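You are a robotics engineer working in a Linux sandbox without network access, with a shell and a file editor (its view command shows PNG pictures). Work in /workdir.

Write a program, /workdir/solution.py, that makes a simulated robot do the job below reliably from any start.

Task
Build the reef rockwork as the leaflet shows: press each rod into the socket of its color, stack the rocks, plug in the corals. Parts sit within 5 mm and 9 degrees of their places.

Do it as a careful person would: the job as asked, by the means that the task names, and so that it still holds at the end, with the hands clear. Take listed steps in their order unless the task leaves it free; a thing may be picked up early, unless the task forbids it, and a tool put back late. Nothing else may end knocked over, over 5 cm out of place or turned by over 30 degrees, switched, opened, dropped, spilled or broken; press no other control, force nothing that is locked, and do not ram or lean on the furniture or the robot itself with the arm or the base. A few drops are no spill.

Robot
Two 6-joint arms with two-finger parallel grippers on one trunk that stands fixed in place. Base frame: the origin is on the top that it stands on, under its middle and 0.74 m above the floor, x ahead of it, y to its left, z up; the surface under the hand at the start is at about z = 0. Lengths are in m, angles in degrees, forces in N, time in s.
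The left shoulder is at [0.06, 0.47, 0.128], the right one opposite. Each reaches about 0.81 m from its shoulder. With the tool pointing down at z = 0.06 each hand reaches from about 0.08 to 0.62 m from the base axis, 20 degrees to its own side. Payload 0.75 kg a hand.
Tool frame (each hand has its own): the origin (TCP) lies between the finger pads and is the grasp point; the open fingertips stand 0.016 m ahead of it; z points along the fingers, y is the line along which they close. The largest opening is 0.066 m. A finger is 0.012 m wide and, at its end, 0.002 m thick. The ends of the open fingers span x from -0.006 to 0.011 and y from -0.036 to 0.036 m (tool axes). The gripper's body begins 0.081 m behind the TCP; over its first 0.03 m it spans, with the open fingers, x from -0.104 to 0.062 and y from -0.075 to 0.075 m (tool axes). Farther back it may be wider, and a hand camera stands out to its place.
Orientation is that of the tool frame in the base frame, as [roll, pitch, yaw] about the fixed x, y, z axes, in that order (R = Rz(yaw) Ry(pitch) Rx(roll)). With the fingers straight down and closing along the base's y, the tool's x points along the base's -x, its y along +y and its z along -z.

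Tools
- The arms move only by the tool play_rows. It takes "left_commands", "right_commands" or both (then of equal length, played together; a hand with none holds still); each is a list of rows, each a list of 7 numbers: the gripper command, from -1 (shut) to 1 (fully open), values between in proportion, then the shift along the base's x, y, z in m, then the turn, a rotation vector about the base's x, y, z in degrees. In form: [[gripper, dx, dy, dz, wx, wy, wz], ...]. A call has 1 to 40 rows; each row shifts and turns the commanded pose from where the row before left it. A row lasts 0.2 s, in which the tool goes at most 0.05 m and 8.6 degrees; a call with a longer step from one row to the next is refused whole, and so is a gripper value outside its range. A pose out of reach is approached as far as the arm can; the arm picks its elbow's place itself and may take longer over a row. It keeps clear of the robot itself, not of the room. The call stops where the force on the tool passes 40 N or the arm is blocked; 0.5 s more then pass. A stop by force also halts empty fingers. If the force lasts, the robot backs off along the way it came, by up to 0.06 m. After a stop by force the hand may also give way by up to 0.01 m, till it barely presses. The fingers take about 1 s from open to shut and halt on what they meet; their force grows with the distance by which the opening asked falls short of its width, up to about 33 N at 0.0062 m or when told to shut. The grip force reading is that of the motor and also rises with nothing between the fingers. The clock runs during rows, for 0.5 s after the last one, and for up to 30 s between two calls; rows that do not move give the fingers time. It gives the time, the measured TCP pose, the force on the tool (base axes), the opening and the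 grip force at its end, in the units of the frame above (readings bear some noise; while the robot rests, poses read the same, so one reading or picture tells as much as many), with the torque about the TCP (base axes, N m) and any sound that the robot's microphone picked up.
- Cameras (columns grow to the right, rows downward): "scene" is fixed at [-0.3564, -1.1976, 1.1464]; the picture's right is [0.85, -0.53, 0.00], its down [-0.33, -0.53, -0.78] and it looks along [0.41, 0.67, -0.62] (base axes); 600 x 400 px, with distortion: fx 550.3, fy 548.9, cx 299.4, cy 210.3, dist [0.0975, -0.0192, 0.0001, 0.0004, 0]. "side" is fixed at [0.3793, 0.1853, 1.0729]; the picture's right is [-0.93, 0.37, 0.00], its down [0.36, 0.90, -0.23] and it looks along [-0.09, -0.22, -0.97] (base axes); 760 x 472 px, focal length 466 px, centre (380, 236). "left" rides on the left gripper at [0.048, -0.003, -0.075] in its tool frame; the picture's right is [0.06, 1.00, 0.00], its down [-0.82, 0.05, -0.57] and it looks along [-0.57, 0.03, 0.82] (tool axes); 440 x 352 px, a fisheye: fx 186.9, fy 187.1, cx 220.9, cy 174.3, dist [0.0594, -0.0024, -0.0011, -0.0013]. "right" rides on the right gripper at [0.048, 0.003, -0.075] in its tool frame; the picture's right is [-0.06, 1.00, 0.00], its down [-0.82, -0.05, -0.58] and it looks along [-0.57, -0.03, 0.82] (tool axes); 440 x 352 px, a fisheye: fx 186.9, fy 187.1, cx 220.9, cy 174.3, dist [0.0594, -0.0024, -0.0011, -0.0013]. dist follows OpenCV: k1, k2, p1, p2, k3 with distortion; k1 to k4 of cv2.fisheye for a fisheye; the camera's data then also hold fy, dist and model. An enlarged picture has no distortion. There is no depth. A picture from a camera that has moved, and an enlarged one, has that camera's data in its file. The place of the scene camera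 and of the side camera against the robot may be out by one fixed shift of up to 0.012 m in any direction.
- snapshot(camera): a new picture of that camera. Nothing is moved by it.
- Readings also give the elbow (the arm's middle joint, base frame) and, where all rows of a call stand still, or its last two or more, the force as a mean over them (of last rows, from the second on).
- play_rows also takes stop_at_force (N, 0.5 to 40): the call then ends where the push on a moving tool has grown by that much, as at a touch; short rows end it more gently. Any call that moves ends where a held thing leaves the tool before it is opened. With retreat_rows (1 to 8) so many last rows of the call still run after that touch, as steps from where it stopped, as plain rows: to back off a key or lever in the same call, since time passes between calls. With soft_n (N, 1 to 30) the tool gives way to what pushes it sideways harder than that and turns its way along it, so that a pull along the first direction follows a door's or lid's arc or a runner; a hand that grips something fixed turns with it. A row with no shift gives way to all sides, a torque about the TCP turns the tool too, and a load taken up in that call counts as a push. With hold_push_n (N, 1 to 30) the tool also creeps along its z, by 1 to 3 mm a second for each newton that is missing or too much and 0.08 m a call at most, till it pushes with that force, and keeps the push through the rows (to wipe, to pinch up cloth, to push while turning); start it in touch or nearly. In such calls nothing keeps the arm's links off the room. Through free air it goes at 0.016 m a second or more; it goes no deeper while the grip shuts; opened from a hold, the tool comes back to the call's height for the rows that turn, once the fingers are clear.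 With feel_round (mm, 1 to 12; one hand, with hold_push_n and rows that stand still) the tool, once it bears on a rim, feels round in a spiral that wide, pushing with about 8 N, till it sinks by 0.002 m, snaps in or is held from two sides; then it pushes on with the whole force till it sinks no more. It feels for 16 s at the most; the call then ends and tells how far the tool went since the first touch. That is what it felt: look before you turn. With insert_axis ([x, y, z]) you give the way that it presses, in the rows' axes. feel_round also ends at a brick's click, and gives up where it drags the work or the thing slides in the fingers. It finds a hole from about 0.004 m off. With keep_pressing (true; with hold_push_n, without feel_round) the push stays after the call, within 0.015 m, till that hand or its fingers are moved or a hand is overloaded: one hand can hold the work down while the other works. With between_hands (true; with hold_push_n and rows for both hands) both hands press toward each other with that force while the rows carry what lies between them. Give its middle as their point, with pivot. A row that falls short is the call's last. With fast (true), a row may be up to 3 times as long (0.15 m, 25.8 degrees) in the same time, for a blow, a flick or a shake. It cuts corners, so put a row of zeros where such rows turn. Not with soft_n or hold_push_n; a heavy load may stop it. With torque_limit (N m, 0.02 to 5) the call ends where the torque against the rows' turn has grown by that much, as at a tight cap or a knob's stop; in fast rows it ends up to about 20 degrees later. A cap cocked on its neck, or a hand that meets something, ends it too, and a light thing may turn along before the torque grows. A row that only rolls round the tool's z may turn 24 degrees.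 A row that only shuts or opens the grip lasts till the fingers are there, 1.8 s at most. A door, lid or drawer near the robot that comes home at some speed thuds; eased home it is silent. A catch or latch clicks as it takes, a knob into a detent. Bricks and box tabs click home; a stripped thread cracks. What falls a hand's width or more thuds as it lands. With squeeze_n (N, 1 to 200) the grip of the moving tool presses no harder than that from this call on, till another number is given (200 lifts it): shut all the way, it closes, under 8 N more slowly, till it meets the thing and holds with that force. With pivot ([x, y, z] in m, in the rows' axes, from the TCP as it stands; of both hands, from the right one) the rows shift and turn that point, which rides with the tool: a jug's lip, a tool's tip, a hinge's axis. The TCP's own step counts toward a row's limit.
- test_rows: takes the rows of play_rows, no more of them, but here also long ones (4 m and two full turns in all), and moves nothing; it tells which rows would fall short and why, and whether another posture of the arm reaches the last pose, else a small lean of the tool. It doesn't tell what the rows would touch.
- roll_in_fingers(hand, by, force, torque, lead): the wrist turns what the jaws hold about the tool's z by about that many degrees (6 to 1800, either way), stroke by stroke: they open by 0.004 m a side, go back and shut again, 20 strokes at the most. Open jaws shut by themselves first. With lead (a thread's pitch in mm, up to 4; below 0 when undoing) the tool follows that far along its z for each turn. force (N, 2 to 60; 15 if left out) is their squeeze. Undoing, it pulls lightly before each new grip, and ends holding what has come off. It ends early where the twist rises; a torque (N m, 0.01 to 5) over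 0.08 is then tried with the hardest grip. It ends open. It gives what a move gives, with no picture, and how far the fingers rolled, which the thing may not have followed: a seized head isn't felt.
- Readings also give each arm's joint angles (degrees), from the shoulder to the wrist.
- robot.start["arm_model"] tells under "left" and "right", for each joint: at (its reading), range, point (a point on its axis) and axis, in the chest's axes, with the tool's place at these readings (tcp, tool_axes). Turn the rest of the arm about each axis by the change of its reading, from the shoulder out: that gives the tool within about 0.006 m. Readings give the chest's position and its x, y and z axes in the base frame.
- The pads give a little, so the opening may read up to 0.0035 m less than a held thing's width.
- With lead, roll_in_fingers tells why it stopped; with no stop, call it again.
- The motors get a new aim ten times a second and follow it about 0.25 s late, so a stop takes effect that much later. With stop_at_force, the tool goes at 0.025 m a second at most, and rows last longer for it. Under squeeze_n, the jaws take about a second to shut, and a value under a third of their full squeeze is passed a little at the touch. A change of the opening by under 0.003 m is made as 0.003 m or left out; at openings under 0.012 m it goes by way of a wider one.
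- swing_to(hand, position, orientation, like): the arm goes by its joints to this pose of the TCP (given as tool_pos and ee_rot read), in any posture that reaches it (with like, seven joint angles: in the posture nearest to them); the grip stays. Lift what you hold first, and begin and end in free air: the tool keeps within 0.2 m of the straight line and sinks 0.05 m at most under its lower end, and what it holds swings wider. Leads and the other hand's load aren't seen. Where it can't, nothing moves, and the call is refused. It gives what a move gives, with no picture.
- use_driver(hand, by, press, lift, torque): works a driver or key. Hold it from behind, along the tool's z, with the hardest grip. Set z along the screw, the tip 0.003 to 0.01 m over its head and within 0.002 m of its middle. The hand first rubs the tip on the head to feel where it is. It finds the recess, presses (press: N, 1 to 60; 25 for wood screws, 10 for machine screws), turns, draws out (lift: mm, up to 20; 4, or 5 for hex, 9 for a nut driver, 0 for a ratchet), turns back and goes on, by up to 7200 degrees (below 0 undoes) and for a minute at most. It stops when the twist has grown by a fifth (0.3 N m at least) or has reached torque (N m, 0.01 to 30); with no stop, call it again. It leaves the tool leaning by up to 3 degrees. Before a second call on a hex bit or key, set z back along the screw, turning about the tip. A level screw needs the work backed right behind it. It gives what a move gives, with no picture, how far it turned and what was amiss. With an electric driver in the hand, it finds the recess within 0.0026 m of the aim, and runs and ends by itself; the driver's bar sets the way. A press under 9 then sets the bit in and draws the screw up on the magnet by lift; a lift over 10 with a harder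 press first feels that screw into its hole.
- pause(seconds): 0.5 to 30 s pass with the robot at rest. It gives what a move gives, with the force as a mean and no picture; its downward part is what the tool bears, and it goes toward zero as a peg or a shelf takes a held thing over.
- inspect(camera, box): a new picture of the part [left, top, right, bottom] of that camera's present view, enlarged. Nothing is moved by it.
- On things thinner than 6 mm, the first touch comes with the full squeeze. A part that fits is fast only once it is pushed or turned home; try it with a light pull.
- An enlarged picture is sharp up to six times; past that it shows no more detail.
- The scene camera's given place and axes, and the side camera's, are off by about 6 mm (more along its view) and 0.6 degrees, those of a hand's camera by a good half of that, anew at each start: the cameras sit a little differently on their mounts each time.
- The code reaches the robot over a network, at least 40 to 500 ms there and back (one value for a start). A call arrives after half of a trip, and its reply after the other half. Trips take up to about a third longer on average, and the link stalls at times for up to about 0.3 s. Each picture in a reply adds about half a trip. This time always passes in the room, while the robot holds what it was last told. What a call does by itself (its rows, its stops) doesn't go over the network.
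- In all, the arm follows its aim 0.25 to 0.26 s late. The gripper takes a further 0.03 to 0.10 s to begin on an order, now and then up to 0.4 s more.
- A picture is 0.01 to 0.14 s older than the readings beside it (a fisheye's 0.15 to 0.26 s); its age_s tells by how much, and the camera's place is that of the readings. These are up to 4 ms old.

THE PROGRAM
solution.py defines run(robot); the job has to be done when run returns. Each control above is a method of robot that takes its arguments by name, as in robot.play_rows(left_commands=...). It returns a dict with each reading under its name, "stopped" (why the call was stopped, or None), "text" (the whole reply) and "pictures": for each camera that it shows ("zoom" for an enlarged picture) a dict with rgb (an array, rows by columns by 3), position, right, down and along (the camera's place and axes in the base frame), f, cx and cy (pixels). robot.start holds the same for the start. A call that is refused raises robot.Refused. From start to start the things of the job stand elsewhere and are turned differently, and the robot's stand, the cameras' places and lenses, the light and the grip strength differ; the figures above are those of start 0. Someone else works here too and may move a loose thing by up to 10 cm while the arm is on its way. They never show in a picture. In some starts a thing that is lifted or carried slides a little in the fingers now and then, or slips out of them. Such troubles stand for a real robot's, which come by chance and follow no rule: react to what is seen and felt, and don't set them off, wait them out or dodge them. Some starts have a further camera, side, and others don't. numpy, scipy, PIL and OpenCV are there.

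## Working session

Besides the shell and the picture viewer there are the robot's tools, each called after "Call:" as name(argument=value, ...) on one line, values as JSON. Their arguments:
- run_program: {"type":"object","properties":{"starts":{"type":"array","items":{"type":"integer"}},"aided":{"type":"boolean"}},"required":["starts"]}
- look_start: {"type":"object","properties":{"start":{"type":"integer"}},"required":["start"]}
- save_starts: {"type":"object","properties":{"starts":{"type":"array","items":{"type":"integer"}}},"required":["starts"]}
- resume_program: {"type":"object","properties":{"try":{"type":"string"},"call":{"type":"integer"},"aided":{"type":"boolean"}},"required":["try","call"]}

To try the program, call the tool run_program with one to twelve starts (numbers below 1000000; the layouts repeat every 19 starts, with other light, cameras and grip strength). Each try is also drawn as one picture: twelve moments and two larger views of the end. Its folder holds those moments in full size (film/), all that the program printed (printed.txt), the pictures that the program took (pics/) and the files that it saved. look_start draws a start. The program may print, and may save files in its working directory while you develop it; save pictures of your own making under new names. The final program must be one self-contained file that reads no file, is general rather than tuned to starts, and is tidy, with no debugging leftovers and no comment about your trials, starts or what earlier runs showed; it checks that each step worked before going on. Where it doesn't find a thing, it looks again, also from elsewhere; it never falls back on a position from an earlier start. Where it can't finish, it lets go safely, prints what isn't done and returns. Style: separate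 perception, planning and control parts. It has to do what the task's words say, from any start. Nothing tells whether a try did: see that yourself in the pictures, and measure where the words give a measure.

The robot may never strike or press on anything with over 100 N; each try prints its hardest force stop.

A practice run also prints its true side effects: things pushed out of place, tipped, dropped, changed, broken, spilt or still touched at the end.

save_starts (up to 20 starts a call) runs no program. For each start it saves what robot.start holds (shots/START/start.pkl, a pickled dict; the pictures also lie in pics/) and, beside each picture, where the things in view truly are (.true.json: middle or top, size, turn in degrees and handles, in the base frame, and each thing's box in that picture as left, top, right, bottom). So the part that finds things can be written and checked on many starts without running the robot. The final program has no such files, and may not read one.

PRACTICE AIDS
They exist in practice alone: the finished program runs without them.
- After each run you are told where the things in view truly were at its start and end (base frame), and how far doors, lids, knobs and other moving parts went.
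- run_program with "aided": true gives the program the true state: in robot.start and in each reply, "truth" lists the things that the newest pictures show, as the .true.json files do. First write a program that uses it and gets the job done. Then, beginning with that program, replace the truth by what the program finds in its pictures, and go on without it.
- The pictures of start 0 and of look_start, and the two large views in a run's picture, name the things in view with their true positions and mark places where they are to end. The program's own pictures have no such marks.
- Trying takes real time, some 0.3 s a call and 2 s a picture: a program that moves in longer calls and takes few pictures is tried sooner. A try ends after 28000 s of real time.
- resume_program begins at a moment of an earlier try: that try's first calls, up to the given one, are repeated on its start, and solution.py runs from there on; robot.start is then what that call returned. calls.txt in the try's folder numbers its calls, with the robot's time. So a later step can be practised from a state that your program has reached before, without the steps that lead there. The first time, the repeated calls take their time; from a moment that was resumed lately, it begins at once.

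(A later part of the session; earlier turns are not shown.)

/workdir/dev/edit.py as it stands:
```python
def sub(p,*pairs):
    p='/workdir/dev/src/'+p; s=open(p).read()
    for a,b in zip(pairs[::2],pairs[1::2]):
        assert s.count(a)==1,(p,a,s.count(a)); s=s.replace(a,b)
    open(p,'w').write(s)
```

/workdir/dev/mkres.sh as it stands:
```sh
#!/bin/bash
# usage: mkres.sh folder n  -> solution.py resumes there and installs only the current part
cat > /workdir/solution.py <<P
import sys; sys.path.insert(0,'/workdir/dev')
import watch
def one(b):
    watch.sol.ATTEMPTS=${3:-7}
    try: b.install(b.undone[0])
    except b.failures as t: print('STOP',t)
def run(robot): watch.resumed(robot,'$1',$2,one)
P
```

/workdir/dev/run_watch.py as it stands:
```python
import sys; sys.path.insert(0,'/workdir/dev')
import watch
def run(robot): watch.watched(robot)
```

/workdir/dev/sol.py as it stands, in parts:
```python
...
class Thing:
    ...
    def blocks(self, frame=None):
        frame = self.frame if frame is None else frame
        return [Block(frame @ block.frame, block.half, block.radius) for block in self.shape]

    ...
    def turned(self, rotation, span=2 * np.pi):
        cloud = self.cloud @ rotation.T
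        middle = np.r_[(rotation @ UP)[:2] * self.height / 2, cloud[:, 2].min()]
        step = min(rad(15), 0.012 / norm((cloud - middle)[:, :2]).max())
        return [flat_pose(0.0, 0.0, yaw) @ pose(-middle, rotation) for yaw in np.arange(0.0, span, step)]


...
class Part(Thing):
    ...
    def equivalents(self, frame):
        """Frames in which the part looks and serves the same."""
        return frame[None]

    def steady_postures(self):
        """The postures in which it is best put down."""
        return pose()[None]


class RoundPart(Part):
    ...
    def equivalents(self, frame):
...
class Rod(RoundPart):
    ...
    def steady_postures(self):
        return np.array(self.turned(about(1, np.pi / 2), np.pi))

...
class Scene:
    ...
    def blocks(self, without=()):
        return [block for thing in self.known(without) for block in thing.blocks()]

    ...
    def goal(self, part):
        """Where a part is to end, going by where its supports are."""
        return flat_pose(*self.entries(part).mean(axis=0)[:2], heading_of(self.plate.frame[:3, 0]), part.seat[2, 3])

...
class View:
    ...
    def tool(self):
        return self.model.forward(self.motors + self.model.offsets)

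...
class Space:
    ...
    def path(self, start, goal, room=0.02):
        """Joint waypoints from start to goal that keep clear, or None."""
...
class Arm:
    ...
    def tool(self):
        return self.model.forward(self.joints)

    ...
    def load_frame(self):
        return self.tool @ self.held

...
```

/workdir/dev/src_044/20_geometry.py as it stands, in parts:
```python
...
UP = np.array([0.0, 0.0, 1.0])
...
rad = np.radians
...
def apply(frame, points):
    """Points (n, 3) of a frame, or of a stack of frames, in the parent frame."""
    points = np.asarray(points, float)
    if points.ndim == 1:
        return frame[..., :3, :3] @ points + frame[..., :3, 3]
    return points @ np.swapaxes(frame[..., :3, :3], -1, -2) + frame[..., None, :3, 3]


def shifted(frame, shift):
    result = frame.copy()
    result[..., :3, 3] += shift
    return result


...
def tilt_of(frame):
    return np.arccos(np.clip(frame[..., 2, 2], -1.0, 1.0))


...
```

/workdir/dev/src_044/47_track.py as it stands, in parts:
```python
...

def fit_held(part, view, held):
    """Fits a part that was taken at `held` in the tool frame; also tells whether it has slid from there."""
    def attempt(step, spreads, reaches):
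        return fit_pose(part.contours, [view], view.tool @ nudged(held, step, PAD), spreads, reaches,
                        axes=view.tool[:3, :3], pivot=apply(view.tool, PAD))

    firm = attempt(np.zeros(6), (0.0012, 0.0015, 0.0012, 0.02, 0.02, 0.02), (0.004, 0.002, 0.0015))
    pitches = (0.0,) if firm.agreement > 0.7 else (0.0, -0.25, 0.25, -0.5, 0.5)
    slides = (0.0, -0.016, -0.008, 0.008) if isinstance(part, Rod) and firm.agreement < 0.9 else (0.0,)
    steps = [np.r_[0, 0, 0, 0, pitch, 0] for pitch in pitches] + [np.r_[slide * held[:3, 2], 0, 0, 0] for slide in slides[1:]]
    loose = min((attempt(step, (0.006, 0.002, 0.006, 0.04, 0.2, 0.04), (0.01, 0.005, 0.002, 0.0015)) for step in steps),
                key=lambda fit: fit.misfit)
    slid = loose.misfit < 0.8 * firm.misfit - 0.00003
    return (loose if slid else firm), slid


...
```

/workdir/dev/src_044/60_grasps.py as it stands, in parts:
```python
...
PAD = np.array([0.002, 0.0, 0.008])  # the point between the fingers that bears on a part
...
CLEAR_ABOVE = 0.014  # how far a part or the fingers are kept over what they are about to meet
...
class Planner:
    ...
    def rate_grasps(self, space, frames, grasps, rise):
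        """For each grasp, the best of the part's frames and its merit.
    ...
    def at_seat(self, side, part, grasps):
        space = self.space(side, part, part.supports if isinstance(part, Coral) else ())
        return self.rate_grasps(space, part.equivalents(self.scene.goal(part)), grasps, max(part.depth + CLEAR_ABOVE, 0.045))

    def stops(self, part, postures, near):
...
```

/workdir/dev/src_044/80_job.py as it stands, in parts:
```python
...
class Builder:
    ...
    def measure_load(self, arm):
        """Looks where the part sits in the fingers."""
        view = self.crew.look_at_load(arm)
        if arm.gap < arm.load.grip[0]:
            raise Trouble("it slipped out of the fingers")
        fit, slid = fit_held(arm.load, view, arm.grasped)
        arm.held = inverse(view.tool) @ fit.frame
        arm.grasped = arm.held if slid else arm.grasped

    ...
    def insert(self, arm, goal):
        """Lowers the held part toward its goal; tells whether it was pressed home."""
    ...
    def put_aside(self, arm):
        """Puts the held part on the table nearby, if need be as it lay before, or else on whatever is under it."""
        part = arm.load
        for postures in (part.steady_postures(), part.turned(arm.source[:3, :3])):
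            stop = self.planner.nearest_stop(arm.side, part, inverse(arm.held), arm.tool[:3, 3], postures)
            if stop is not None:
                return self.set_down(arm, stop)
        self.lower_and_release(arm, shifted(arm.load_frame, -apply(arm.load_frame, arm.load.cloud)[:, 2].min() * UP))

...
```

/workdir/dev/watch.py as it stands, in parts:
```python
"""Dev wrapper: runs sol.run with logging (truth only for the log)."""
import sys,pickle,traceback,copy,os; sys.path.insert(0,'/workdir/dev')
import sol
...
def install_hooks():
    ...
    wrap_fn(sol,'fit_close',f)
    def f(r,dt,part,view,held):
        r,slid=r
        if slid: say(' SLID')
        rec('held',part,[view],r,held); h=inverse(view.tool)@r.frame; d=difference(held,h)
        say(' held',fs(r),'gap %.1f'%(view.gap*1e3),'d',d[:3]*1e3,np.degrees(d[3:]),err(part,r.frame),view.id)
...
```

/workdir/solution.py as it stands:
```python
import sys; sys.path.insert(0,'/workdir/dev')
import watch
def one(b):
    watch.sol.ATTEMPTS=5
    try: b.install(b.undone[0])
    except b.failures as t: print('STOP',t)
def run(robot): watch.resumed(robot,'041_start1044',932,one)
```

```bash
cd /workdir && cat dev/edit.py && cat > /tmp/e.py <<'E'
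import sys; sys.path.insert(0,'/workdir/dev')
from edit import sub
sub('47_track.py',
'''def fit_held(part, view, held):''','''def fit_held(part, view, scene, held):''',
'''axes=view.tool[:3, :3], pivot=apply(view.tool, PAD))

    firm = attempt(np.zeros(6), (0.0012, 0.0015, 0.0012, 0.02, 0.02, 0.02), (0.004, 0.002, 0.0015))
''','''axes=view.tool[:3, :3], pivot=apply(view.tool, PAD), blocks=hiding)

    hiding = scene.blocks() if isinstance(part, Coral) else ()
    firm = attempt(np.zeros(6), (0.0012, 0.0015, 0.0012, 0.02, 0.02, 0.02), (0.004, 0.002, 0.0015))
    if isinstance(part, Coral) and firm.agreement > 0.88:  # a freer fit would only misjudge its distance
        return firm, False
''')
sub('80_job.py',
'fit_held(arm.load, view, arm.grasped)','fit_held(arm.load, view, self.scene, arm.grasped)',
'''        """Puts the held part on the table nearby, if need be as it lay before, or else on whatever is under it."""
        part = arm.load
        for postures in (part.steady_postures(), part.turned(arm.source[:3, :3])):
''','''        """Puts the held part on the table nearby, if need be as it lay or as it is held, or else on what is under it."""
        part = arm.load
        as_held = shifted(np.array(part.turned(arm.load_frame[:3, :3])), 0.008 * UP)
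        for postures in (part.steady_postures(), part.turned(arm.source[:3, :3]), as_held):
''')
sub('60_grasps.py',
'''        return self.rate_grasps(space, part.equivalents(self.scene.goal(part)), grasps, max(part.depth + CLEAR_ABOVE, 0.045))
''','''        frames, merits = self.rate_grasps(space, part.equivalents(self.scene.goal(part)), grasps, max(part.depth + CLEAR_ABOVE, 0.045))
        return frames, np.where(tilt_of(grasps) > rad(105), merits, -np.inf)  # level fingers cannot press it in
''')
E
python3 /tmp/e.py; grep -n "def tilt_of" -A4 dev/src/20_geometry.py; sed -i 's/def f(r,dt,part,view,held):/def f(r,dt,part,view,scene,held):/' dev/watch.py; python3 dev/build.py
```

```text
def sub(p,*pairs):
    p='/workdir/dev/src/'+p; s=open(p).read()
    for a,b in zip(pairs[::2],pairs[1::2]):
        assert s.count(a)==1,(p,a,s.count(a)); s=s.replace(a,b)
    open(p,'w').write(s)
92:def tilt_of(frame):
93-    return np.arccos(np.clip(frame[..., 2, 2], -1.0, 1.0))
94-
95-
96-def circle(radius, z=0.0, count=48):
```

```bash
cd /workdir && bash dev/mkres.sh 041_start1044 932
```

```text
(no output)
```

Call:
resume_program(try="041_start1044", call=932, aided=true)

```text
start 1044: the program ran to its end; ended at 1818 s after 109 calls; force stops 0; side effects: none; picture: runs/045_start1044/film.png
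truly, at the start (base frame, m): rock base plate middle [0.166, 0.048, 0.009], turned -93.0 degrees; white rock middle [0.107, -0.173, 0.021], turned 20.0 degrees; beige rock middle [0.391, -0.448, 0.021], turned -41.0 degrees; purple rock middle [-0.003, -0.174, 0.025], turned -171.0 degrees; pink rock middle [0.358, -0.009, 0.016], turned -157.0 degrees; grey rock middle [0.47, 0.386, 0.018], turned 121.0 degrees; long arch rock middle [0.338, 0.194, 0.015], turned -96.0 degrees; teal staghorn coral middle [0.228, -0.474, 0.028], turned 23.0 degrees; orange polyp coral middle [0.204, -0.349, 0.019], turned -87.0 degrees; green brain coral middle [0.345, -0.271, 0.032], turned 145.0 degrees; orange rod middle [0.189, 0.32, 0.06], turned -115.0 degrees; yellow rod middle [0.165, 0.27, 0.044], turned -115.0 degrees; green rod middle [0.212, 0.369, 0.051], turned -115.0 degrees; frag holder middle [0.389, -0.215, 0.014], turned -110.0 degrees; rod holder middle [0.189, 0.32, 0.014], turned -115.0 degrees; leaflet middle [0.612, 0.046, 0.133], turned -95.0 degrees
truly, at the end (base frame, m): rock base plate middle [0.166, 0.048, 0.009], turned -93.0 degrees; white rock middle [0.169, 0.143, 0.039], turned -92.0 degrees; beige rock middle [0.164, 0.032, 0.039], turned -93.0 degrees; purple rock middle [0.161, -0.056, 0.043], turned -92.0 degrees; pink rock middle [0.173, 0.142, 0.106], turned -95.0 degrees; grey rock middle [0.161, -0.058, 0.086], turned -93.0 degrees; long arch rock middle [0.168, 0.087, 0.075], turned -94.0 degrees; teal staghorn coral middle [0.172, 0.142, 0.135], turned -149.0 degrees; orange polyp coral middle [0.165, 0.031, 0.094], turned -51.0 degrees; green brain coral middle [0.16, -0.059, 0.111], turned -77.0 degrees; frag holder middle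 [0.389, -0.215, 0.014], turned -110.0 degrees; rod holder middle [0.187, 0.32, 0.014], turned -116.0 degrees
calls 1041 real 237 cpu 18
```

```bash
cd /workdir && cut -c1-330 runs/045_start1044/trace.txt | grep -v END; cp dev/run_watch.py solution.py
```

```text
 932    0 == green brain coral real 1
 966 1688 locate green brain coral a0.91 s1.00 n394 err [-0.1  2.2  0.3] tilt 102/103 4s 
 966 1688  plugged green brain coral None [0, 1, 2, 3, 4, 5, 6, 7, 8, 9, 10, 11, 12, 13, 14, 15]
 966 1688  carry right pitch -85 roll 0 STOP [259.5  -5.5] 1s
 971 1703  track green brain coral a0.96 s1.00 n201 d [0.  0.7 0.3] err [ 0.7  2.6 -0.4] tilt 104/103 [16, 17]
 971 1703  track plate a0.39 s0.11 n150 d [-3.6  2.9 -0. ] err [-2.8  4.5  0. ] tilt 0/0 yaw 1 [16, 17]
 971 1703  carry right pitch -85 roll 0 STOP [259.5  -5.5] 1s
 974 1709  close a0.98 s1.00 n98 d [ 0.4  0.3 -0.4] err [ 0.9  3.  -0.7] tilt 104/103 18
 978 1716  settle [0.7 2.  0.9]
 982 1721  held a0.96 s0.50 n46 gap 24.6 d [ 0.6 -0.3  0. ] [0.  0.8 0.8] err [ 1.6  3.3 -0.7] tilt 103/102 19
 984 1727  held a1.00 s0.51 n45 gap 24.6 d [ 0.6 -0.3 -0. ] [0.  0.8 0.7] err [ 1.5  2.9 -0.5] tilt 104/102 20
 991 1735  down [ 3.1 -1.3 17.5] 0:-1(-0.4 -1.6 12.5) 0:1(0.2 -1.3 10.1) 0:-0(0.7 -0.5 6.3) 0:2(0.5 -0.3 2.9) 0:9(0.5 -0.2 2.5) 0:2(0.5 -0.2 2.5)
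 993 1739 == green brain coral real 98
 993 1739  carry left pitch 68 roll 0  1s
 998 1755  track green brain coral a0.93 s1.00 n192 d [1.5 0.4 1.4] err [ 0.9  3.  -0.1] tilt 103/103 [21, 22]
 998 1755  track plate a0.61 s0.21 n260 d [-0.1 -0.2  0. ] err [0.7 1.4 0. ] tilt 0/0 yaw 1 [21, 22]
 998 1755  carry left pitch 68 roll 0  1s
1001 1761  close a0.98 s1.00 n102 d [-0.   0.2  0.5] err [0.9 3.1 0.6] tilt 102/103 23
1003 1764  settle [-0.3 -0.1 -1.9]
1007 1770  held a1.00 s0.59 n61 gap 24.6 d [-0.3  0.4 -1.1] [-0.3 -0.1  0.6] err [1.5 3.4 1.4] tilt 102/102 24
1011 1779  plate a0.90 s0.33 n470 err [0.8 2.  0. ] tilt 0/0 yaw 1 [25, 26]
1011 1779  built grey rock a0.91 s0.92 n255 d [-0.   0.2  0.2] err [ 0.7  1.8 -0. ] tilt 0/0 yaw 1 [25, 26]
1014 1783  held a0.90 s0.59 n61 gap 24.2 d [-0.3 -0.  -1.1] [-0.   0.3 -0.1] err [ 4.1  3.7 -0.3] tilt 2/2 28
1017 1788  settle [ 0.4  0.5 -0.5]
1035 1809  down [ 0.4  0.5 18.5] 0:1(0.2 0.5 14.4) 0:1(0.7 -0.1 12.3) 0:3(1.1 -0.6 12.0) 5:9(1.4 -0.6 11.8) 10:10(2.6 0.2 6.6) 5:11(2.6 -0.1 6.4) 10:12(3.0 0.6 4.4) 10:11(3.2 0.6 -0.0) 5:11(3.1 0.3 -0.3) 10:14(3.3 0.5 -1.1) 10:16(3.3 0.4 -1.1) 15:18(3.6 0.3 -2.1) 15:19(3.6 0.3 -2.2) 20:23(3.6 -0.0 -3.6) 20:20(3.6 -0.0 -3.6) 25:2
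1041 1818  plugged green brain coral a0.94 s0.74 n133 d [-0.3 -1.1 -0.4] err [ 1.3  2.4 -0.9] tilt 1/0 [29, 30]
1041 1818  check True 1.1 -0.4 0.6 TRUE [ 2.2 -0.4  0.5] t0
```

```bash
cd /workdir && df -h . | tail -1; du -sh runs; cat solution.py
```

```text
/dev/vda        252G  6.7G   75G   9% /
4.9G	runs
import sys; sys.path.insert(0,'/workdir/dev')
import watch
def run(robot): watch.watched(robot)
```

Call:
run_program(starts=[1064,1065,1066,1067,1068,1069,1078,1081], aided=true)

```text
start 1064: the program ran to its end; ended at 1020 s after 614 calls; force stops 0; side effects: none; picture: runs/046_start1064/film.png
truly, at the start (base frame, m): rock base plate middle [0.242, -0.013, 0.009], turned 70.0 degrees; white rock middle [0.56, -0.303, 0.021], turned 79.0 degrees; beige rock middle [0.15, -0.32, 0.021], turned -23.0 degrees; purple rock middle [0.444, -0.369, 0.025], turned -147.0 degrees; pink rock middle [0.074, 0.281, 0.016], turned 34.0 degrees; grey rock middle [0.416, 0.276, 0.018], turned 1.0 degrees; long arch rock middle [0.427, 0.103, 0.015], turned -96.0 degrees; teal staghorn coral middle [0.428, -0.235, 0.028], turned 28.0 degrees; orange polyp coral middle [0.407, -0.14, 0.019], turned -71.0 degrees; green brain coral middle [0.241, -0.299, 0.013], turned -75.0 degrees; orange rod middle [0.267, 0.337, 0.06], turned -95.0 degrees; yellow rod middle [0.262, 0.282, 0.044], turned -95.0 degrees; green rod middle [0.272, 0.391, 0.051], turned -95.0 degrees; frag holder middle [0.311, -0.286, 0.014], turned -93.0 degrees; leaflet middle [0.582, 0.063, 0.133], turned -88.0 degrees; rod holder middle [0.267, 0.337, 0.014], turned -95.0 degrees
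truly, at the end (base frame, m): rock base plate middle [0.242, -0.013, 0.009], turned 70.0 degrees; white rock middle [0.21, -0.103, 0.039], turned 71.0 degrees; beige rock middle [0.248, 0.002, 0.039], turned 70.0 degrees; purple rock middle [0.276, 0.086, 0.043], turned 70.0 degrees; pink rock middle [0.21, -0.101, 0.106], turned 72.0 degrees; grey rock middle [0.276, 0.084, 0.086], turned 70.0 degrees; long arch rock middle [0.228, -0.05, 0.075], turned 70.0 degrees; teal staghorn coral middle [0.21, -0.102, 0.135], turned 69.0 degrees; orange polyp coral middle [0.246, 0.001, 0.094], turned -77.0 degrees; green brain coral middle [0.277, 0.084, 0.111], turned 143.0 degrees; orange rod middle [0.21, -0.103, 0.056], turned -152.0 degrees; yellow rod middle [0.247, 0.001, 0.04], turned -114.0 degrees; green rod middle [0.277, 0.086, 0.047], turned -140.0 degrees; rod holder middle [0.267, 0.334, 0.014], turned -95.0 degrees; frag holder middle [0.311, -0.286, 0.014], turned -93.0 degrees
193 white rock: it has moved
614 The rockwork is built.
calls 614 real 1302 cpu 112

start 1065: the program ran to its end; ended at 1194 s after 610 calls; force stops 0; side effects: none; picture: runs/046_start1065/film.png
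truly, at the start (base frame, m): rock base plate middle [0.321, 0.067, 0.009], turned -128.0 degrees; white rock middle [0.078, -0.131, 0.021], turned -41.0 degrees; beige rock middle [0.164, -0.341, 0.021], turned 66.0 degrees; purple rock middle [0.424, -0.259, 0.025], turned -59.0 degrees; pink rock middle [0.363, 0.326, 0.016], turned 30.0 degrees; grey rock middle [0.522, 0.392, 0.018], turned 96.0 degrees; long arch rock middle [0.279, 0.544, 0.015], turned -14.0 degrees; teal staghorn coral middle [0.259, -0.27, 0.028], turned 62.0 degrees; orange polyp coral middle [0.11, 0.047, 0.019], turned -55.0 degrees; green brain coral middle [0.25, -0.415, 0.022], turned -19.0 degrees; orange rod middle [0.192, 0.35, 0.06], turned -115.0 degrees; yellow rod middle [0.168, 0.3, 0.044], turned -115.0 degrees; green rod middle [0.215, 0.399, 0.051], turned -115.0 degrees; frag holder middle [0.33, -0.24, 0.014], turned -90.0 degrees; rod holder middle [0.192, 0.35, 0.014], turned -115.0 degrees; leaflet middle [0.586, 0.105, 0.133], turned -87.0 degrees
truly, at the end (base frame, m): rock base plate middle [0.321, 0.067, 0.009], turned -128.0 degrees; white rock middle [0.377, 0.142, 0.039], turned -128.0 degrees; beige rock middle [0.311, 0.055, 0.039], turned -129.0 degrees; purple rock middle [0.258, -0.015, 0.043], turned -128.0 degrees; pink rock middle [0.378, 0.142, 0.106], turned -127.0 degrees; grey rock middle [0.258, -0.016, 0.086], turned -132.0 degrees; long arch rock middle [0.345, 0.098, 0.075], turned -128.0 degrees; teal staghorn coral middle [0.378, 0.143, 0.135], turned -165.0 degrees; orange polyp coral middle [0.311, 0.054, 0.094], turned -4.0 degrees; green brain coral middle [0.257, -0.015, 0.111], turned 22.0 degrees; orange rod middle [0.379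, 0.142, 0.056], turned -125.0 degrees; green rod middle [0.257, -0.016, 0.047], turned -145.0 degrees; rod holder middle [0.19, 0.349, 0.014], turned -115.0 degrees; frag holder middle [0.33, -0.24, 0.014], turned -90.0 degrees
610 The rockwork is built.
calls 610 real 1508 cpu 102

start 1066: the program ran to its end; ended at 1227 s after 628 calls; force stops 0; side effects: none; picture: runs/046_start1066/film.png
truly, at the start (base frame, m): rock base plate middle [0.21, -0.106, 0.009], turned -94.0 degrees; white rock middle [0.012, -0.143, 0.021], turned -85.0 degrees; beige rock middle [0.085, -0.332, 0.021], turned 15.0 degrees; purple rock middle [0.374, -0.478, 0.025], turned -82.0 degrees; pink rock middle [0.438, 0.255, 0.016], turned -69.0 degrees; grey rock middle [0.318, 0.11, 0.018], turned -129.0 degrees; long arch rock middle [0.233, 0.162, 0.015], turned -90.0 degrees; teal staghorn coral middle [0.208, -0.572, 0.028], turned -154.0 degrees; orange polyp coral middle [0.198, -0.32, 0.014], turned 49.0 degrees; green brain coral middle [0.373, -0.069, 0.022], turned -9.0 degrees; orange rod middle [0.106, 0.204, 0.06], turned -114.0 degrees; yellow rod middle [0.083, 0.154, 0.044], turned -114.0 degrees; green rod middle [0.128, 0.255, 0.051], turned -114.0 degrees; leaflet middle [0.514, -0.17, 0.133], turned -88.0 degrees; frag holder middle [0.263, -0.39, 0.014], turned -69.0 degrees; rod holder middle [0.106, 0.204, 0.014], turned -114.0 degrees
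truly, at the end (base frame, m): rock base plate middle [0.21, -0.106, 0.009], turned -94.0 degrees; white rock middle [0.216, -0.011, 0.039], turned -95.0 degrees; beige rock middle [0.208, -0.121, 0.039], turned -93.0 degrees; purple rock middle [0.202, -0.211, 0.043], turned -95.0 degrees; pink rock middle [0.219, -0.013, 0.106], turned -94.0 degrees; grey rock middle [0.203, -0.21, 0.086], turned -95.0 degrees; long arch rock middle [0.213, -0.067, 0.075], turned -94.0 degrees; teal staghorn coral middle [0.218, -0.012, 0.135], turned 76.0 degrees; orange polyp coral middle [0.209, -0.122, 0.094], turned -74.0 degrees; green brain coral middle [0.202, -0.211, 0.111], turned 23.0 degrees; orange rod middle [0.218, -0.011, 0.056], turned -117.0 degrees; yellow rod middle [0.209, -0.121, 0.04], turned -90.0 degrees; green rod middle [0.202, -0.211, 0.047], turned 6.0 degrees; frag holder middle [0.263, -0.39, 0.014], turned -69.0 degrees
330 long arch rock: it has moved
628 The rockwork is built.
calls 628 real 1477 cpu 111

start 1067: the program ran to its end; ended at 1371 s after 724 calls; force stops 0; side effects: none; picture: runs/046_start1067/film.png
truly, at the start (base frame, m): rock base plate middle [0.266, 0.046, 0.009], turned -11.0 degrees; white rock middle [0.317, -0.203, 0.021], turned 168.0 degrees; beige rock middle [0.228, -0.32, 0.021], turned 162.0 degrees; purple rock middle [0.21, -0.501, 0.025], turned -96.0 degrees; pink rock middle [0.29, -0.094, 0.016], turned -88.0 degrees; grey rock middle [0.413, 0.232, 0.018], turned -30.0 degrees; long arch rock middle [0.298, 0.269, 0.015], turned 95.0 degrees; teal staghorn coral middle [0.409, -0.231, 0.028], turned 33.0 degrees; orange polyp coral middle [0.109, -0.286, 0.019], turned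 85.0 degrees; green brain coral middle [0.416, -0.387, 0.022], turned -71.0 degrees; orange rod middle [0.166, 0.254, 0.06], turned -58.0 degrees; yellow rod middle [0.195, 0.207, 0.044], turned -58.0 degrees; green rod middle [0.138, 0.301, 0.051], turned -58.0 degrees; rod holder middle [0.166, 0.254, 0.014], turned -58.0 degrees; frag holder middle [0.33, -0.34, 0.014], turned -90.0 degrees; leaflet middle [0.598, -0.069, 0.133], turned -90.0 degrees
truly, at the end (base frame, m): rock base plate middle [0.265, 0.046, 0.009], turned -11.0 degrees; white rock middle [0.173, 0.062, 0.039], turned -10.0 degrees; beige rock middle [0.281, 0.041, 0.039], turned -10.0 degrees; purple rock middle [0.369, 0.026, 0.043], turned -11.0 degrees; pink rock middle [0.173, 0.065, 0.106], turned -11.0 degrees; grey rock middle [0.368, 0.026, 0.086], turned -10.0 degrees; long arch rock middle [0.226, 0.055, 0.075], turned -11.0 degrees; teal staghorn coral middle [0.172, 0.065, 0.135], turned 99.0 degrees; orange polyp coral middle [0.28, 0.044, 0.094], turned -45.0 degrees; green brain coral middle [0.368, 0.025, 0.111], turned -50.0 degrees; orange rod middle [0.172, 0.064, 0.056], turned -80.0 degrees; yellow rod middle [0.28, 0.043, 0.04], turned -36.0 degrees; green rod middle [0.369, 0.026, 0.047], turned -83.0 degrees; frag holder middle [0.33, -0.34, 0.014], turned -90.0 degrees; rod holder middle [0.165, 0.254, 0.014], turned -58.0 degrees
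372 long arch rock: stopped in row 5 (left hand): the held thing left the tool
591 orange polyp coral: stopped in row 10 (right hand): the held thing left the tool
724 The rockwork is built.
calls 724 real 1584 cpu 136

start 1068: the program ran to its end; ended at 1059 s after 633 calls; force stops 0; side effects: none; picture: runs/046_start1068/film.png
truly, at the start (base frame, m): rock base plate middle [0.248, -0.017, 0.009], turned -93.0 degrees; white rock middle [0.1, -0.294, 0.021], turned -3.0 degrees; beige rock middle [0.235, -0.346, 0.021], turned 14.0 degrees; purple rock middle [0.245, -0.462, 0.025], turned -95.0 degrees; pink rock middle [0.383, 0.012, 0.016], turned 136.0 degrees; grey rock middle [0.494, 0.24, 0.018], turned 8.0 degrees; long arch rock middle [0.298, 0.338, 0.015], turned 92.0 degrees; teal staghorn coral middle [0.336, -0.279, 0.028], turned 11.0 degrees; orange polyp coral middle [0.149, -0.17, 0.019], turned -2.0 degrees; green brain coral middle [0.452, -0.263, 0.022], turned -173.0 degrees; orange rod middle [0.074, 0.195, 0.06], turned -104.0 degrees; yellow rod middle [0.06, 0.142, 0.044], turned -104.0 degrees; green rod middle [0.087, 0.248, 0.051], turned -104.0 degrees; leaflet middle [0.608, -0.16, 0.133], turned -85.0 degrees; frag holder middle [0.342, -0.376, 0.014], turned -97.0 degrees; rod holder middle [0.074, 0.195, 0.014], turned -104.0 degrees
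truly, at the end (base frame, m): rock base plate middle [0.248, -0.017, 0.009], turned -93.0 degrees; white rock middle [0.252, 0.077, 0.039], turned -93.0 degrees; beige rock middle [0.245, -0.033, 0.039], turned -94.0 degrees; purple rock middle [0.242, -0.122, 0.043], turned -93.0 degrees; pink rock middle [0.255, 0.077, 0.106], turned -93.0 degrees; grey rock middle [0.243, -0.122, 0.086], turned -94.0 degrees; long arch rock middle [0.25, 0.023, 0.075], turned 86.0 degrees; teal staghorn coral middle [0.254, 0.077, 0.135], turned 25.0 degrees; orange polyp coral middle [0.246, -0.032, 0.094], turned 35.0 degrees; green brain coral middle [0.242, -0.123, 0.111], turned -141.0 degrees; orange rod middle [0.253, 0.078, 0.056], turned -80.0 degrees; yellow rod middle [0.247, -0.032, 0.04], turned -124.0 degrees; green rod middle [0.242, -0.122, 0.047], turned -94.0 degrees; frag holder middle [0.342, -0.376, 0.014], turned -97.0 degrees
205 white rock: it slipped out of the fingers
633 The rockwork is built.
calls 633 real 1310 cpu 95

start 1069: the program ran to its end; ended at 994 s after 595 calls; force stops 0; side effects: none; picture: runs/046_start1069/film.png
truly, at the start (base frame, m): rock base plate middle [0.213, -0.027, 0.009], turned -91.0 degrees; white rock middle [0.368, -0.082, 0.021], turned -93.0 degrees; beige rock middle [0.22, -0.381, 0.021], turned 165.0 degrees; purple rock middle [0.14, -0.268, 0.025], turned 147.0 degrees; pink rock middle [0.384, 0.028, 0.016], turned -118.0 degrees; grey rock middle [0.503, 0.323, 0.018], turned 112.0 degrees; long arch rock middle [0.295, 0.248, 0.015], turned -85.0 degrees; teal staghorn coral middle [0.197, -0.453, 0.028], turned -63.0 degrees; orange polyp coral middle [0.402, -0.206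, 0.019], turned -136.0 degrees; green brain coral middle [0.116, -0.176, 0.022], turned -97.0 degrees; orange rod middle [0.097, 0.265, 0.06], turned -111.0 degrees; yellow rod middle [0.077, 0.213, 0.044], turned -111.0 degrees; green rod middle [0.117, 0.316, 0.051], turned -111.0 degrees; leaflet middle [0.57, -0.073, 0.133], turned -91.0 degrees; frag holder middle [0.339, -0.295, 0.014], turned -99.0 degrees; rod holder middle [0.097, 0.265, 0.014], turned -111.0 degrees
truly, at the end (base frame, m): rock base plate middle [0.213, -0.027, 0.009], turned -91.0 degrees; white rock middle [0.212, 0.068, 0.039], turned -90.0 degrees; beige rock middle [0.211, -0.043, 0.039], turned -91.0 degrees; purple rock middle [0.212, -0.13, 0.043], turned -91.0 degrees; pink rock middle [0.214, 0.069, 0.106], turned -90.0 degrees; grey rock middle [0.212, -0.132, 0.086], turned -91.0 degrees; long arch rock middle [0.213, 0.014, 0.075], turned -91.0 degrees; teal staghorn coral middle [0.214, 0.069, 0.135], turned 139.0 degrees; orange polyp coral middle [0.212, -0.041, 0.094], turned -97.0 degrees; green brain coral middle [0.211, -0.133, 0.111], turned -80.0 degrees; orange rod middle [0.214, 0.068, 0.056], turned -110.0 degrees; yellow rod middle [0.213, -0.042, 0.04], turned -96.0 degrees; green rod middle [0.212, -0.132, 0.047], turned -30.0 degrees; frag holder middle [0.339, -0.295, 0.014], turned -99.0 degrees
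595 The rockwork is built.
calls 595 real 1270 cpu 97

start 1078: the program ran to its end; ended at 1251 s after 660 calls; force stops 0; side effects: none; picture: runs/046_start1078/film.png
truly, at the start (base frame, m): rock base plate middle [0.245, -0.071, 0.009], turned -91.0 degrees; white rock middle [0.05, -0.131, 0.021], turned -84.0 degrees; beige rock middle [0.316, -0.511, 0.021], turned -5.0 degrees; purple rock middle [0.213, -0.538, 0.025], turned 77.0 degrees; pink rock middle [0.435, 0.288, 0.016], turned 23.0 degrees; grey rock middle [0.414, -0.018, 0.018], turned 107.0 degrees; long arch rock middle [0.303, 0.298, 0.015], turned -108.0 degrees; teal staghorn coral middle [0.164, -0.349, 0.028], turned 57.0 degrees; orange polyp coral middle [0.361, -0.212, 0.019], turned -139.0 degrees; green brain coral middle [0.374, -0.44, 0.022], turned 90.0 degrees; orange rod middle [0.153, 0.195, 0.06], turned -60.0 degrees; yellow rod middle [0.181, 0.148, 0.044], turned -60.0 degrees; green rod middle [0.126, 0.243, 0.051], turned -60.0 degrees; frag holder middle [0.314, -0.36, 0.014], turned -80.0 degrees; rod holder middle [0.153, 0.195, 0.014], turned -60.0 degrees; leaflet middle [0.602, -0.158, 0.133], turned -98.0 degrees
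truly, at the end (base frame, m): rock base plate middle [0.245, -0.071, 0.009], turned -91.0 degrees; white rock middle [0.245, 0.023, 0.039], turned -91.0 degrees; beige rock middle [0.245, -0.087, 0.039], turned -91.0 degrees; purple rock middle [0.245, -0.174, 0.043], turned -90.0 degrees; pink rock middle [0.248, 0.023, 0.106], turned -90.0 degrees; grey rock middle [0.244, -0.175, 0.086], turned -91.0 degrees; long arch rock middle [0.245, -0.032, 0.075], turned -91.0 degrees; teal staghorn coral middle [0.247, 0.024, 0.135], turned -149.0 degrees; orange polyp coral middle [0.245, -0.087, 0.094], turned -163.0 degrees; green brain coral middle [0.243, -0.176, 0.111], turned 136.0 degrees; orange rod middle [0.246, 0.024, 0.056], turned -54.0 degrees; yellow rod middle [0.245, -0.086, 0.04], turned -64.0 degrees; green rod middle [0.244, -0.176, 0.047], turned 177.0 degrees; frag holder middle [0.314, -0.36, 0.014], turned -80.0 degrees
305 purple rock: it slipped out of the fingers
660 The rockwork is built.
calls 660 real 1481 cpu 104

start 1081: the program ran to its end; ended at 1587 s after 850 calls; force stops 0; side effects: none; picture: runs/046_start1081/film.png
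truly, at the start (base frame, m): rock base plate middle [0.195, 0.068, 0.009], turned 75.0 degrees; white rock middle [0.069, -0.201, 0.021], turned -95.0 degrees; beige rock middle [0.434, -0.306, 0.021], turned -8.0 degrees; purple rock middle [0.371, -0.418, 0.025], turned -31.0 degrees; pink rock middle [0.408, 0.244, 0.016], turned -173.0 degrees; grey rock middle [0.04, 0.252, 0.018], turned -37.0 degrees; long arch rock middle [0.353, 0.457, 0.015], turned 111.0 degrees; teal staghorn coral middle [0.409, -0.065, 0.028], turned 172.0 degrees; orange polyp coral middle [0.352, 0.057, 0.019], turned 44.0 degrees; green brain coral middle [0.25, -0.242, 0.032], turned -80.0 degrees; orange rod middle [0.228, 0.403, 0.06], turned -100.0 degrees; yellow rod middle [0.219, 0.349, 0.044], turned -100.0 degrees; green rod middle [0.237, 0.457, 0.051], turned -100.0 degrees; leaflet middle [0.578, 0.031, 0.133], turned -90.0 degrees; frag holder middle [0.23, -0.207, 0.014], turned -103.0 degrees; rod holder middle [0.228, 0.403, 0.014], turned -100.0 degrees
truly, at the end (base frame, m): rock base plate middle [0.194, 0.069, 0.009], turned 75.0 degrees; white rock middle [0.171, -0.023, 0.039], turned 75.0 degrees; beige rock middle [0.199, 0.084, 0.039], turned 75.0 degrees; purple rock middle [0.221, 0.169, 0.043], turned 75.0 degrees; pink rock middle [0.169, -0.02, 0.106], turned 76.0 degrees; grey rock middle [0.22, 0.169, 0.086], turned 79.0 degrees; long arch rock middle [0.184, 0.03, 0.075], turned 75.0 degrees; teal staghorn coral middle [0.169, -0.021, 0.135], turned -162.0 degrees; orange polyp coral middle [0.199, 0.084, 0.094], turned 29.0 degrees; green brain coral middle [0.221, 0.169, 0.111], turned -172.0 degrees; orange rod middle [0.17, -0.022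, 0.056], turned -152.0 degrees; yellow rod middle [0.198, 0.084, 0.04], turned -149.0 degrees; green rod middle [0.221, 0.171, 0.047], turned -165.0 degrees; rod holder middle [0.226, 0.401, 0.014], turned -100.0 degrees; frag holder middle [0.235, -0.209, 0.014], turned -104.0 degrees
210 white rock: stopped in row 5 (right hand): the held thing left the tool
274 white rock: it has moved
288 white rock: its place is out of reach with this grip
478 long arch rock: it has moved
732 green brain coral: it is not where it was
850 The rockwork is built.
calls 850 real 1841 cpu 156
```

```bash
cd /workdir; for d in runs/046_*; do echo $d $(grep END $d/trace.txt | sed 's/.*END//' | awk '{s=$0; gsub(/[][]/," ",s); n=split(s,a," "); for(i=1;i<=n;i++) if(a[i]~/^t[0-9]/){k=i}; d=sqrt(a[k-3]^2+a[k-2]^2+a[k-1]^2); if(d>m)m=d; t=substr(a[k],2)+0; if(t>mt)mt=t; y=substr(a[k+1],2)+0; if(y<0)y=-y; if(y>90)y=180-y; if(y>my)my=y} END{print "maxoff",m,"maxtilt",mt,"maxyaw",my}'); done
```

```text
runs/046_start1064 maxoff 2.50599 maxtilt 1 maxyaw 2
runs/046_start1065 maxoff 2.44131 maxtilt maxyaw 4
runs/046_start1066 maxoff 2.96816 maxtilt maxyaw
runs/046_start1067 maxoff 2.54951 maxtilt maxyaw
runs/046_start1068 maxoff 2.45967 maxtilt maxyaw 1
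runs/046_start1069 maxoff 2.7 maxtilt maxyaw
runs/046_start1078 maxoff 2.69072 maxtilt maxyaw
runs/046_start1081 maxoff 2.82312 maxtilt 1 maxyaw 4
```

```bash
cd /workdir && awk '$1>=195 && $1<=345' runs/046_start1081/trace.txt | cut -c1-260
```

```text
 199  401  track white rock a0.96 s1.00 n276 d [-0.1  0.3 -0.2] err [ 1.6 -0.2 -0.2] tilt 1/0 yaw -1 [65, 66]
 199  401  carry right pitch -0 roll 8  0s
 201  404  close a0.97 s1.00 n138 d [ 0.1 -0.2  0.3] err [ 1.7 -0.4  0.1] tilt 1/0 yaw -0 67
 204  409  settle [-0.5  0.1 -0.2]
 209  416  held a0.92 s0.80 n110 gap 54.7 d [ 0.5  0.  -0. ] [ 0.1  0.6 -0.6] err [ 1.7 -0.2  0.2] tilt 1/0 yaw -1 68
 210  420 !! stopped in row 5 (right hand): the held thing left the tool; the commanded pose is now the measured one ['stopped in row 5 (right hand): the held thing left the tool; the commanded pose is now the measured one']
 210  420 PRINT white rock: stopped in row 5 (right hand): the held thing left the tool
 211  421 ** moved green brain coral [0.253, -0.243, 0.032] -80.0 6 -> [0.339, -0.291, 0.013] 42.0 103
 214  427 == white rock real 516
 248  485 locate white rock a0.86 s0.82 n452 err [ 0.5 -1.6 -2. ] tilt 0/180 yaw -178 2s 
 248  485  built white rock a0.14 s0.29 n587 d [ 3.  4. 14.] err [ -1.4 165.5  32. ] tilt 1/180 yaw 146 [69, 70, 71, 72, 73, 74, 75, 76, 77, 78, 79, 80, 81, 82, 83, 84]
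 248  485  carry right pitch -0 roll -8  0s
 253  498  track white rock a0.64 s1.00 n275 d [ 0.4 -0.3 -3. ] err [ 1.1 -1.9 -3. ] tilt 1/180 yaw -176 [85, 86]
 253  498 locate white rock a0.63 s1.00 n275 err [ 1.1 -1.9 -3. ] tilt 1/180 yaw -176 3s [85, 86]
 253  498  track plate a0.83 s0.81 n867 d [ 0.  -0.1  0. ] err [ 3.7 -2.1  0. ] tilt 0/0 yaw -0 [85, 86]
 253  498  track holder a0.95 s0.44 n101 d [ 6.3 -1.6 -1.4]  [85, 86]
 253  498  track green brain coral a0.17 s0.57 n100 d [-1.8  1.9 -2. ] err [-90.1  48.   16.5] tilt 0/103 [85, 86]
 253  498 locate green brain coral None  0s [85, 86]
 253  498  carry right pitch -0 roll -8  0s
 257  511  track white rock a0.58 s1.00 n276 d [ 0.3  0.2 -2.8] err [ 1.1 -1.5 -2.8] tilt 1/180 yaw -174 [87, 88]
 257  511  track plate a0.62 s0.05 n55 d [1.1 5.4 0. ] err [4.7 3.5 0. ] tilt 0/0 yaw -0 [87, 88]
 257  511  track holder a0.98 s0.43 n101 d [ 5.8 -3.6 -2.1]  [87, 88]
 257  511  track green brain coral a0.29 s0.50 n84 d [ 4.8 -3.  -1.3] err [-83.4  43.1  17.2] tilt 0/103 [87, 88]
 257  511  carry left pitch -151 roll -1 STOP [260.   0.] 2s
 261  528  close a0.70 s0.98 n108 d [ 1.9 -1.5 -3.3] err [ 1.6 -1.4 -3.1] tilt 178/180 yaw -1 89
 265  536  settle [-0.7  0.2 -1.7]
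 270  542  held a0.81 s0.67 n74 gap 55.5 d [ 1.  -1.6 -1.9] [1.2 0.3 1.5] err [ 0.3 -2.2 -2.2] tilt 177/179 yaw -3 90
 272  550  SLID
 272  550  held a0.76 s0.67 n74 gap 55.5 d [ 5.3  0.2 -9.8] [ -0.  -16.   -0.9] err [ 7.4  0.4 -2.7] tilt 49/34 yaw -2 91
 274  560  close a0.52 s0.90 n124 d [-4.1 -2.6  2.7] err [ 5.6 -1.6 -1.2] tilt 47/34 yaw -2 92
 274  560 PRINT white rock: it has moved
 276  564 == white rock real 644
 277  574 !! None ['left hand out of reach, approached as far as the arm can: row 31 (row 31: the arm would meet the other arm; short by 0.018 m and 0.0 degrees)']
 278  574  SLID
 278  574  held a0.97 s0.66 n73 gap 55.5 d [-4.6 -1.7  7.5] [ 2.  17.3  3. ] err [ 1.3 -2.2  0. ] tilt 162/165 yaw -3 93
 286  586  down [ 3.4  3.1 11.9] 0:0(0.9 -0.5 13.4) 5:-0(0.1 1.4 8.2) 0:0(0.9 0.3 8.1) 5:3(-0.3 1.7 3.7) 0:-0(0.7 -0.4 4.4) 5:7(1.0 -0.6 3.6) 0:-2(0.8 -1.2 3.9)
 288  589 PRINT white rock: its place is out of reach with this grip
 291  595 == white rock real 676
 291  595  carry right pitch -133 roll 1 STOP [260.   0.] 1s
 296  609  track white rock a0.76 s1.00 n276 d [ 1.5 -4.2 -1.7] err [ 1.8 -2.1 -1.1] tilt 177/180 yaw 1 [94, 95]
 296  609  track plate a0.71 s0.80 n912 d [ 0.2 -0.9  0. ] err [ 3.9 -2.8  0. ] tilt 0/0 yaw -0 [94, 95]
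 296  609  track holder a1.00 s0.11 n25 d [ 6.4 -2.3 -0.1]  [94, 95]
 296  609  track teal staghorn coral a0.87 s0.73 n148 d [ 0.4  0.1 -0.4] err [ 2.1 -3.5 -0.9] tilt 0/0 [94, 95]
 296  609  track orange polyp coral a0.71 s0.71 n136 d [-0.1  0.2 -0.1] err [ 2.9 -3.4 -0.1] tilt 0/0 [94, 95]
 296  609  carry right pitch -137 roll -2 STOP [260.   0.] 3s
 300  621  track white rock a0.71 s1.00 n276 d [-1.3  0.3  0.6] err [ 1.4 -2.1 -0.5] tilt 176/180 yaw -1 [96, 97]
 300  621  track plate a0.00 s0.04 n44 d [0. 0. 0.] err [ 3.6 -1.9  0. ] tilt 0/0 yaw -0 [96, 97]
 300  621  track holder a0.97 s0.13 n29 d [ 5.2 -2.4 -0.1]  [96, 97]
 300  621  track teal staghorn coral a0.88 s0.52 n107 d [-0.5 -0.2 -0. ] err [ 1.6 -3.7 -0.5] tilt 0/0 [96, 97]
 300  621  track orange polyp coral a0.75 s0.86 n166 d [ 0.2  0.5 -0.4] err [ 3.2 -3.  -0.4] tilt 0/0 [96, 97]
 300  621  carry right pitch -136 roll -4 STOP [260.   0.] 3s
 302  628  close a0.84 s1.00 n110 d [ 0.9  1.5 -0.3] err [ 1.8 -2.  -0.8] tilt 178/180 yaw -0 98
 304  632  settle [ 0.3 -0.1 -0.5]
 309  640  held a0.84 s0.61 n67 gap 54.2 d [0.4 0.  1. ] [-0.8  1.3  0.3] err [ 1.2 -3.1 -0.2] tilt 176/176 yaw -1 99
 311  647  held a0.54 s0.59 n65 gap 54.1 d [ 0.5 -0.1 -1.9] [-0.3 -0.5  0.1] err [ 4.6 -3.4 -1.7] tilt 30/32 yaw 1 100
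 313  653  close a1.00 s0.99 n137 d [-1.8  0.9  0.7] err [ 2.9 -2.  -0.5] tilt 31/32 yaw 0 101
 317  661  settle [0.3 0.7 0.7]
 323  671  held a0.59 s0.75 n104 gap 55.0 d [ 2.3 -0.5 -0.9] [ 0.7  0.8 -0.4] err [ 3.  -3.1 -1.2] tilt 30/31 yaw 0 102
 326  679  held a0.89 s0.72 n100 gap 54.2 d [ 2.5 -0.2 -1.5] [0.1 3.8 1.9] err [ 3.7 -1.9 -0.9] tilt 2/3 yaw -0 103
 333  689  down [ 2.5  1.  23.9] 0:-2(-2.8 0.7 17.8) 0:-1(-1.5 -0.2 13.1) 0:-1(-2.0 1.3 6.8) 0:1(0.5 0.0 3.1) 0:9(1.1 -0.7 2.9) 0:4(1.2 -1.5 2.7)
 335  692 == white rock real 777
 335  692  carry right pitch 20 roll 0  0s
 340  706  track white rock a0.92 s1.00 n276 d [-1.  -0.3 -0.8] err [ 2.3 -1.9 -0.8] tilt 0/0 yaw 0 [104, 105]
 340  706  track plate a0.69 s0.16 n182 d [-4.4  1.3  0. ] err [-0.7 -0.6  0. ] tilt 0/0 yaw -0 [104, 105]
 340  706  track holder a0.96 s0.14 n26 d [ 3.3 -2.7  0.1]  [104, 105]
 340  706  track teal staghorn coral a0.82 s0.74 n138 d [-0.6 -0.1 -0.6] err [ 1.5 -3.7 -1.1] tilt 0/0 [104, 105]
 340  706  track orange polyp coral a0.96 s0.48 n80 d [-0.3 -0.3 -1.1] err [ 2.8 -3.2 -1.1] tilt 0/0 [104, 105]
 340  706  carry right pitch 20 roll 0  0s
 342  709  close a0.92 s1.00 n138 d [-0.2  0.1  0.2] err [ 2.2 -1.9 -0.6] tilt 1/0 yaw 0 106
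```

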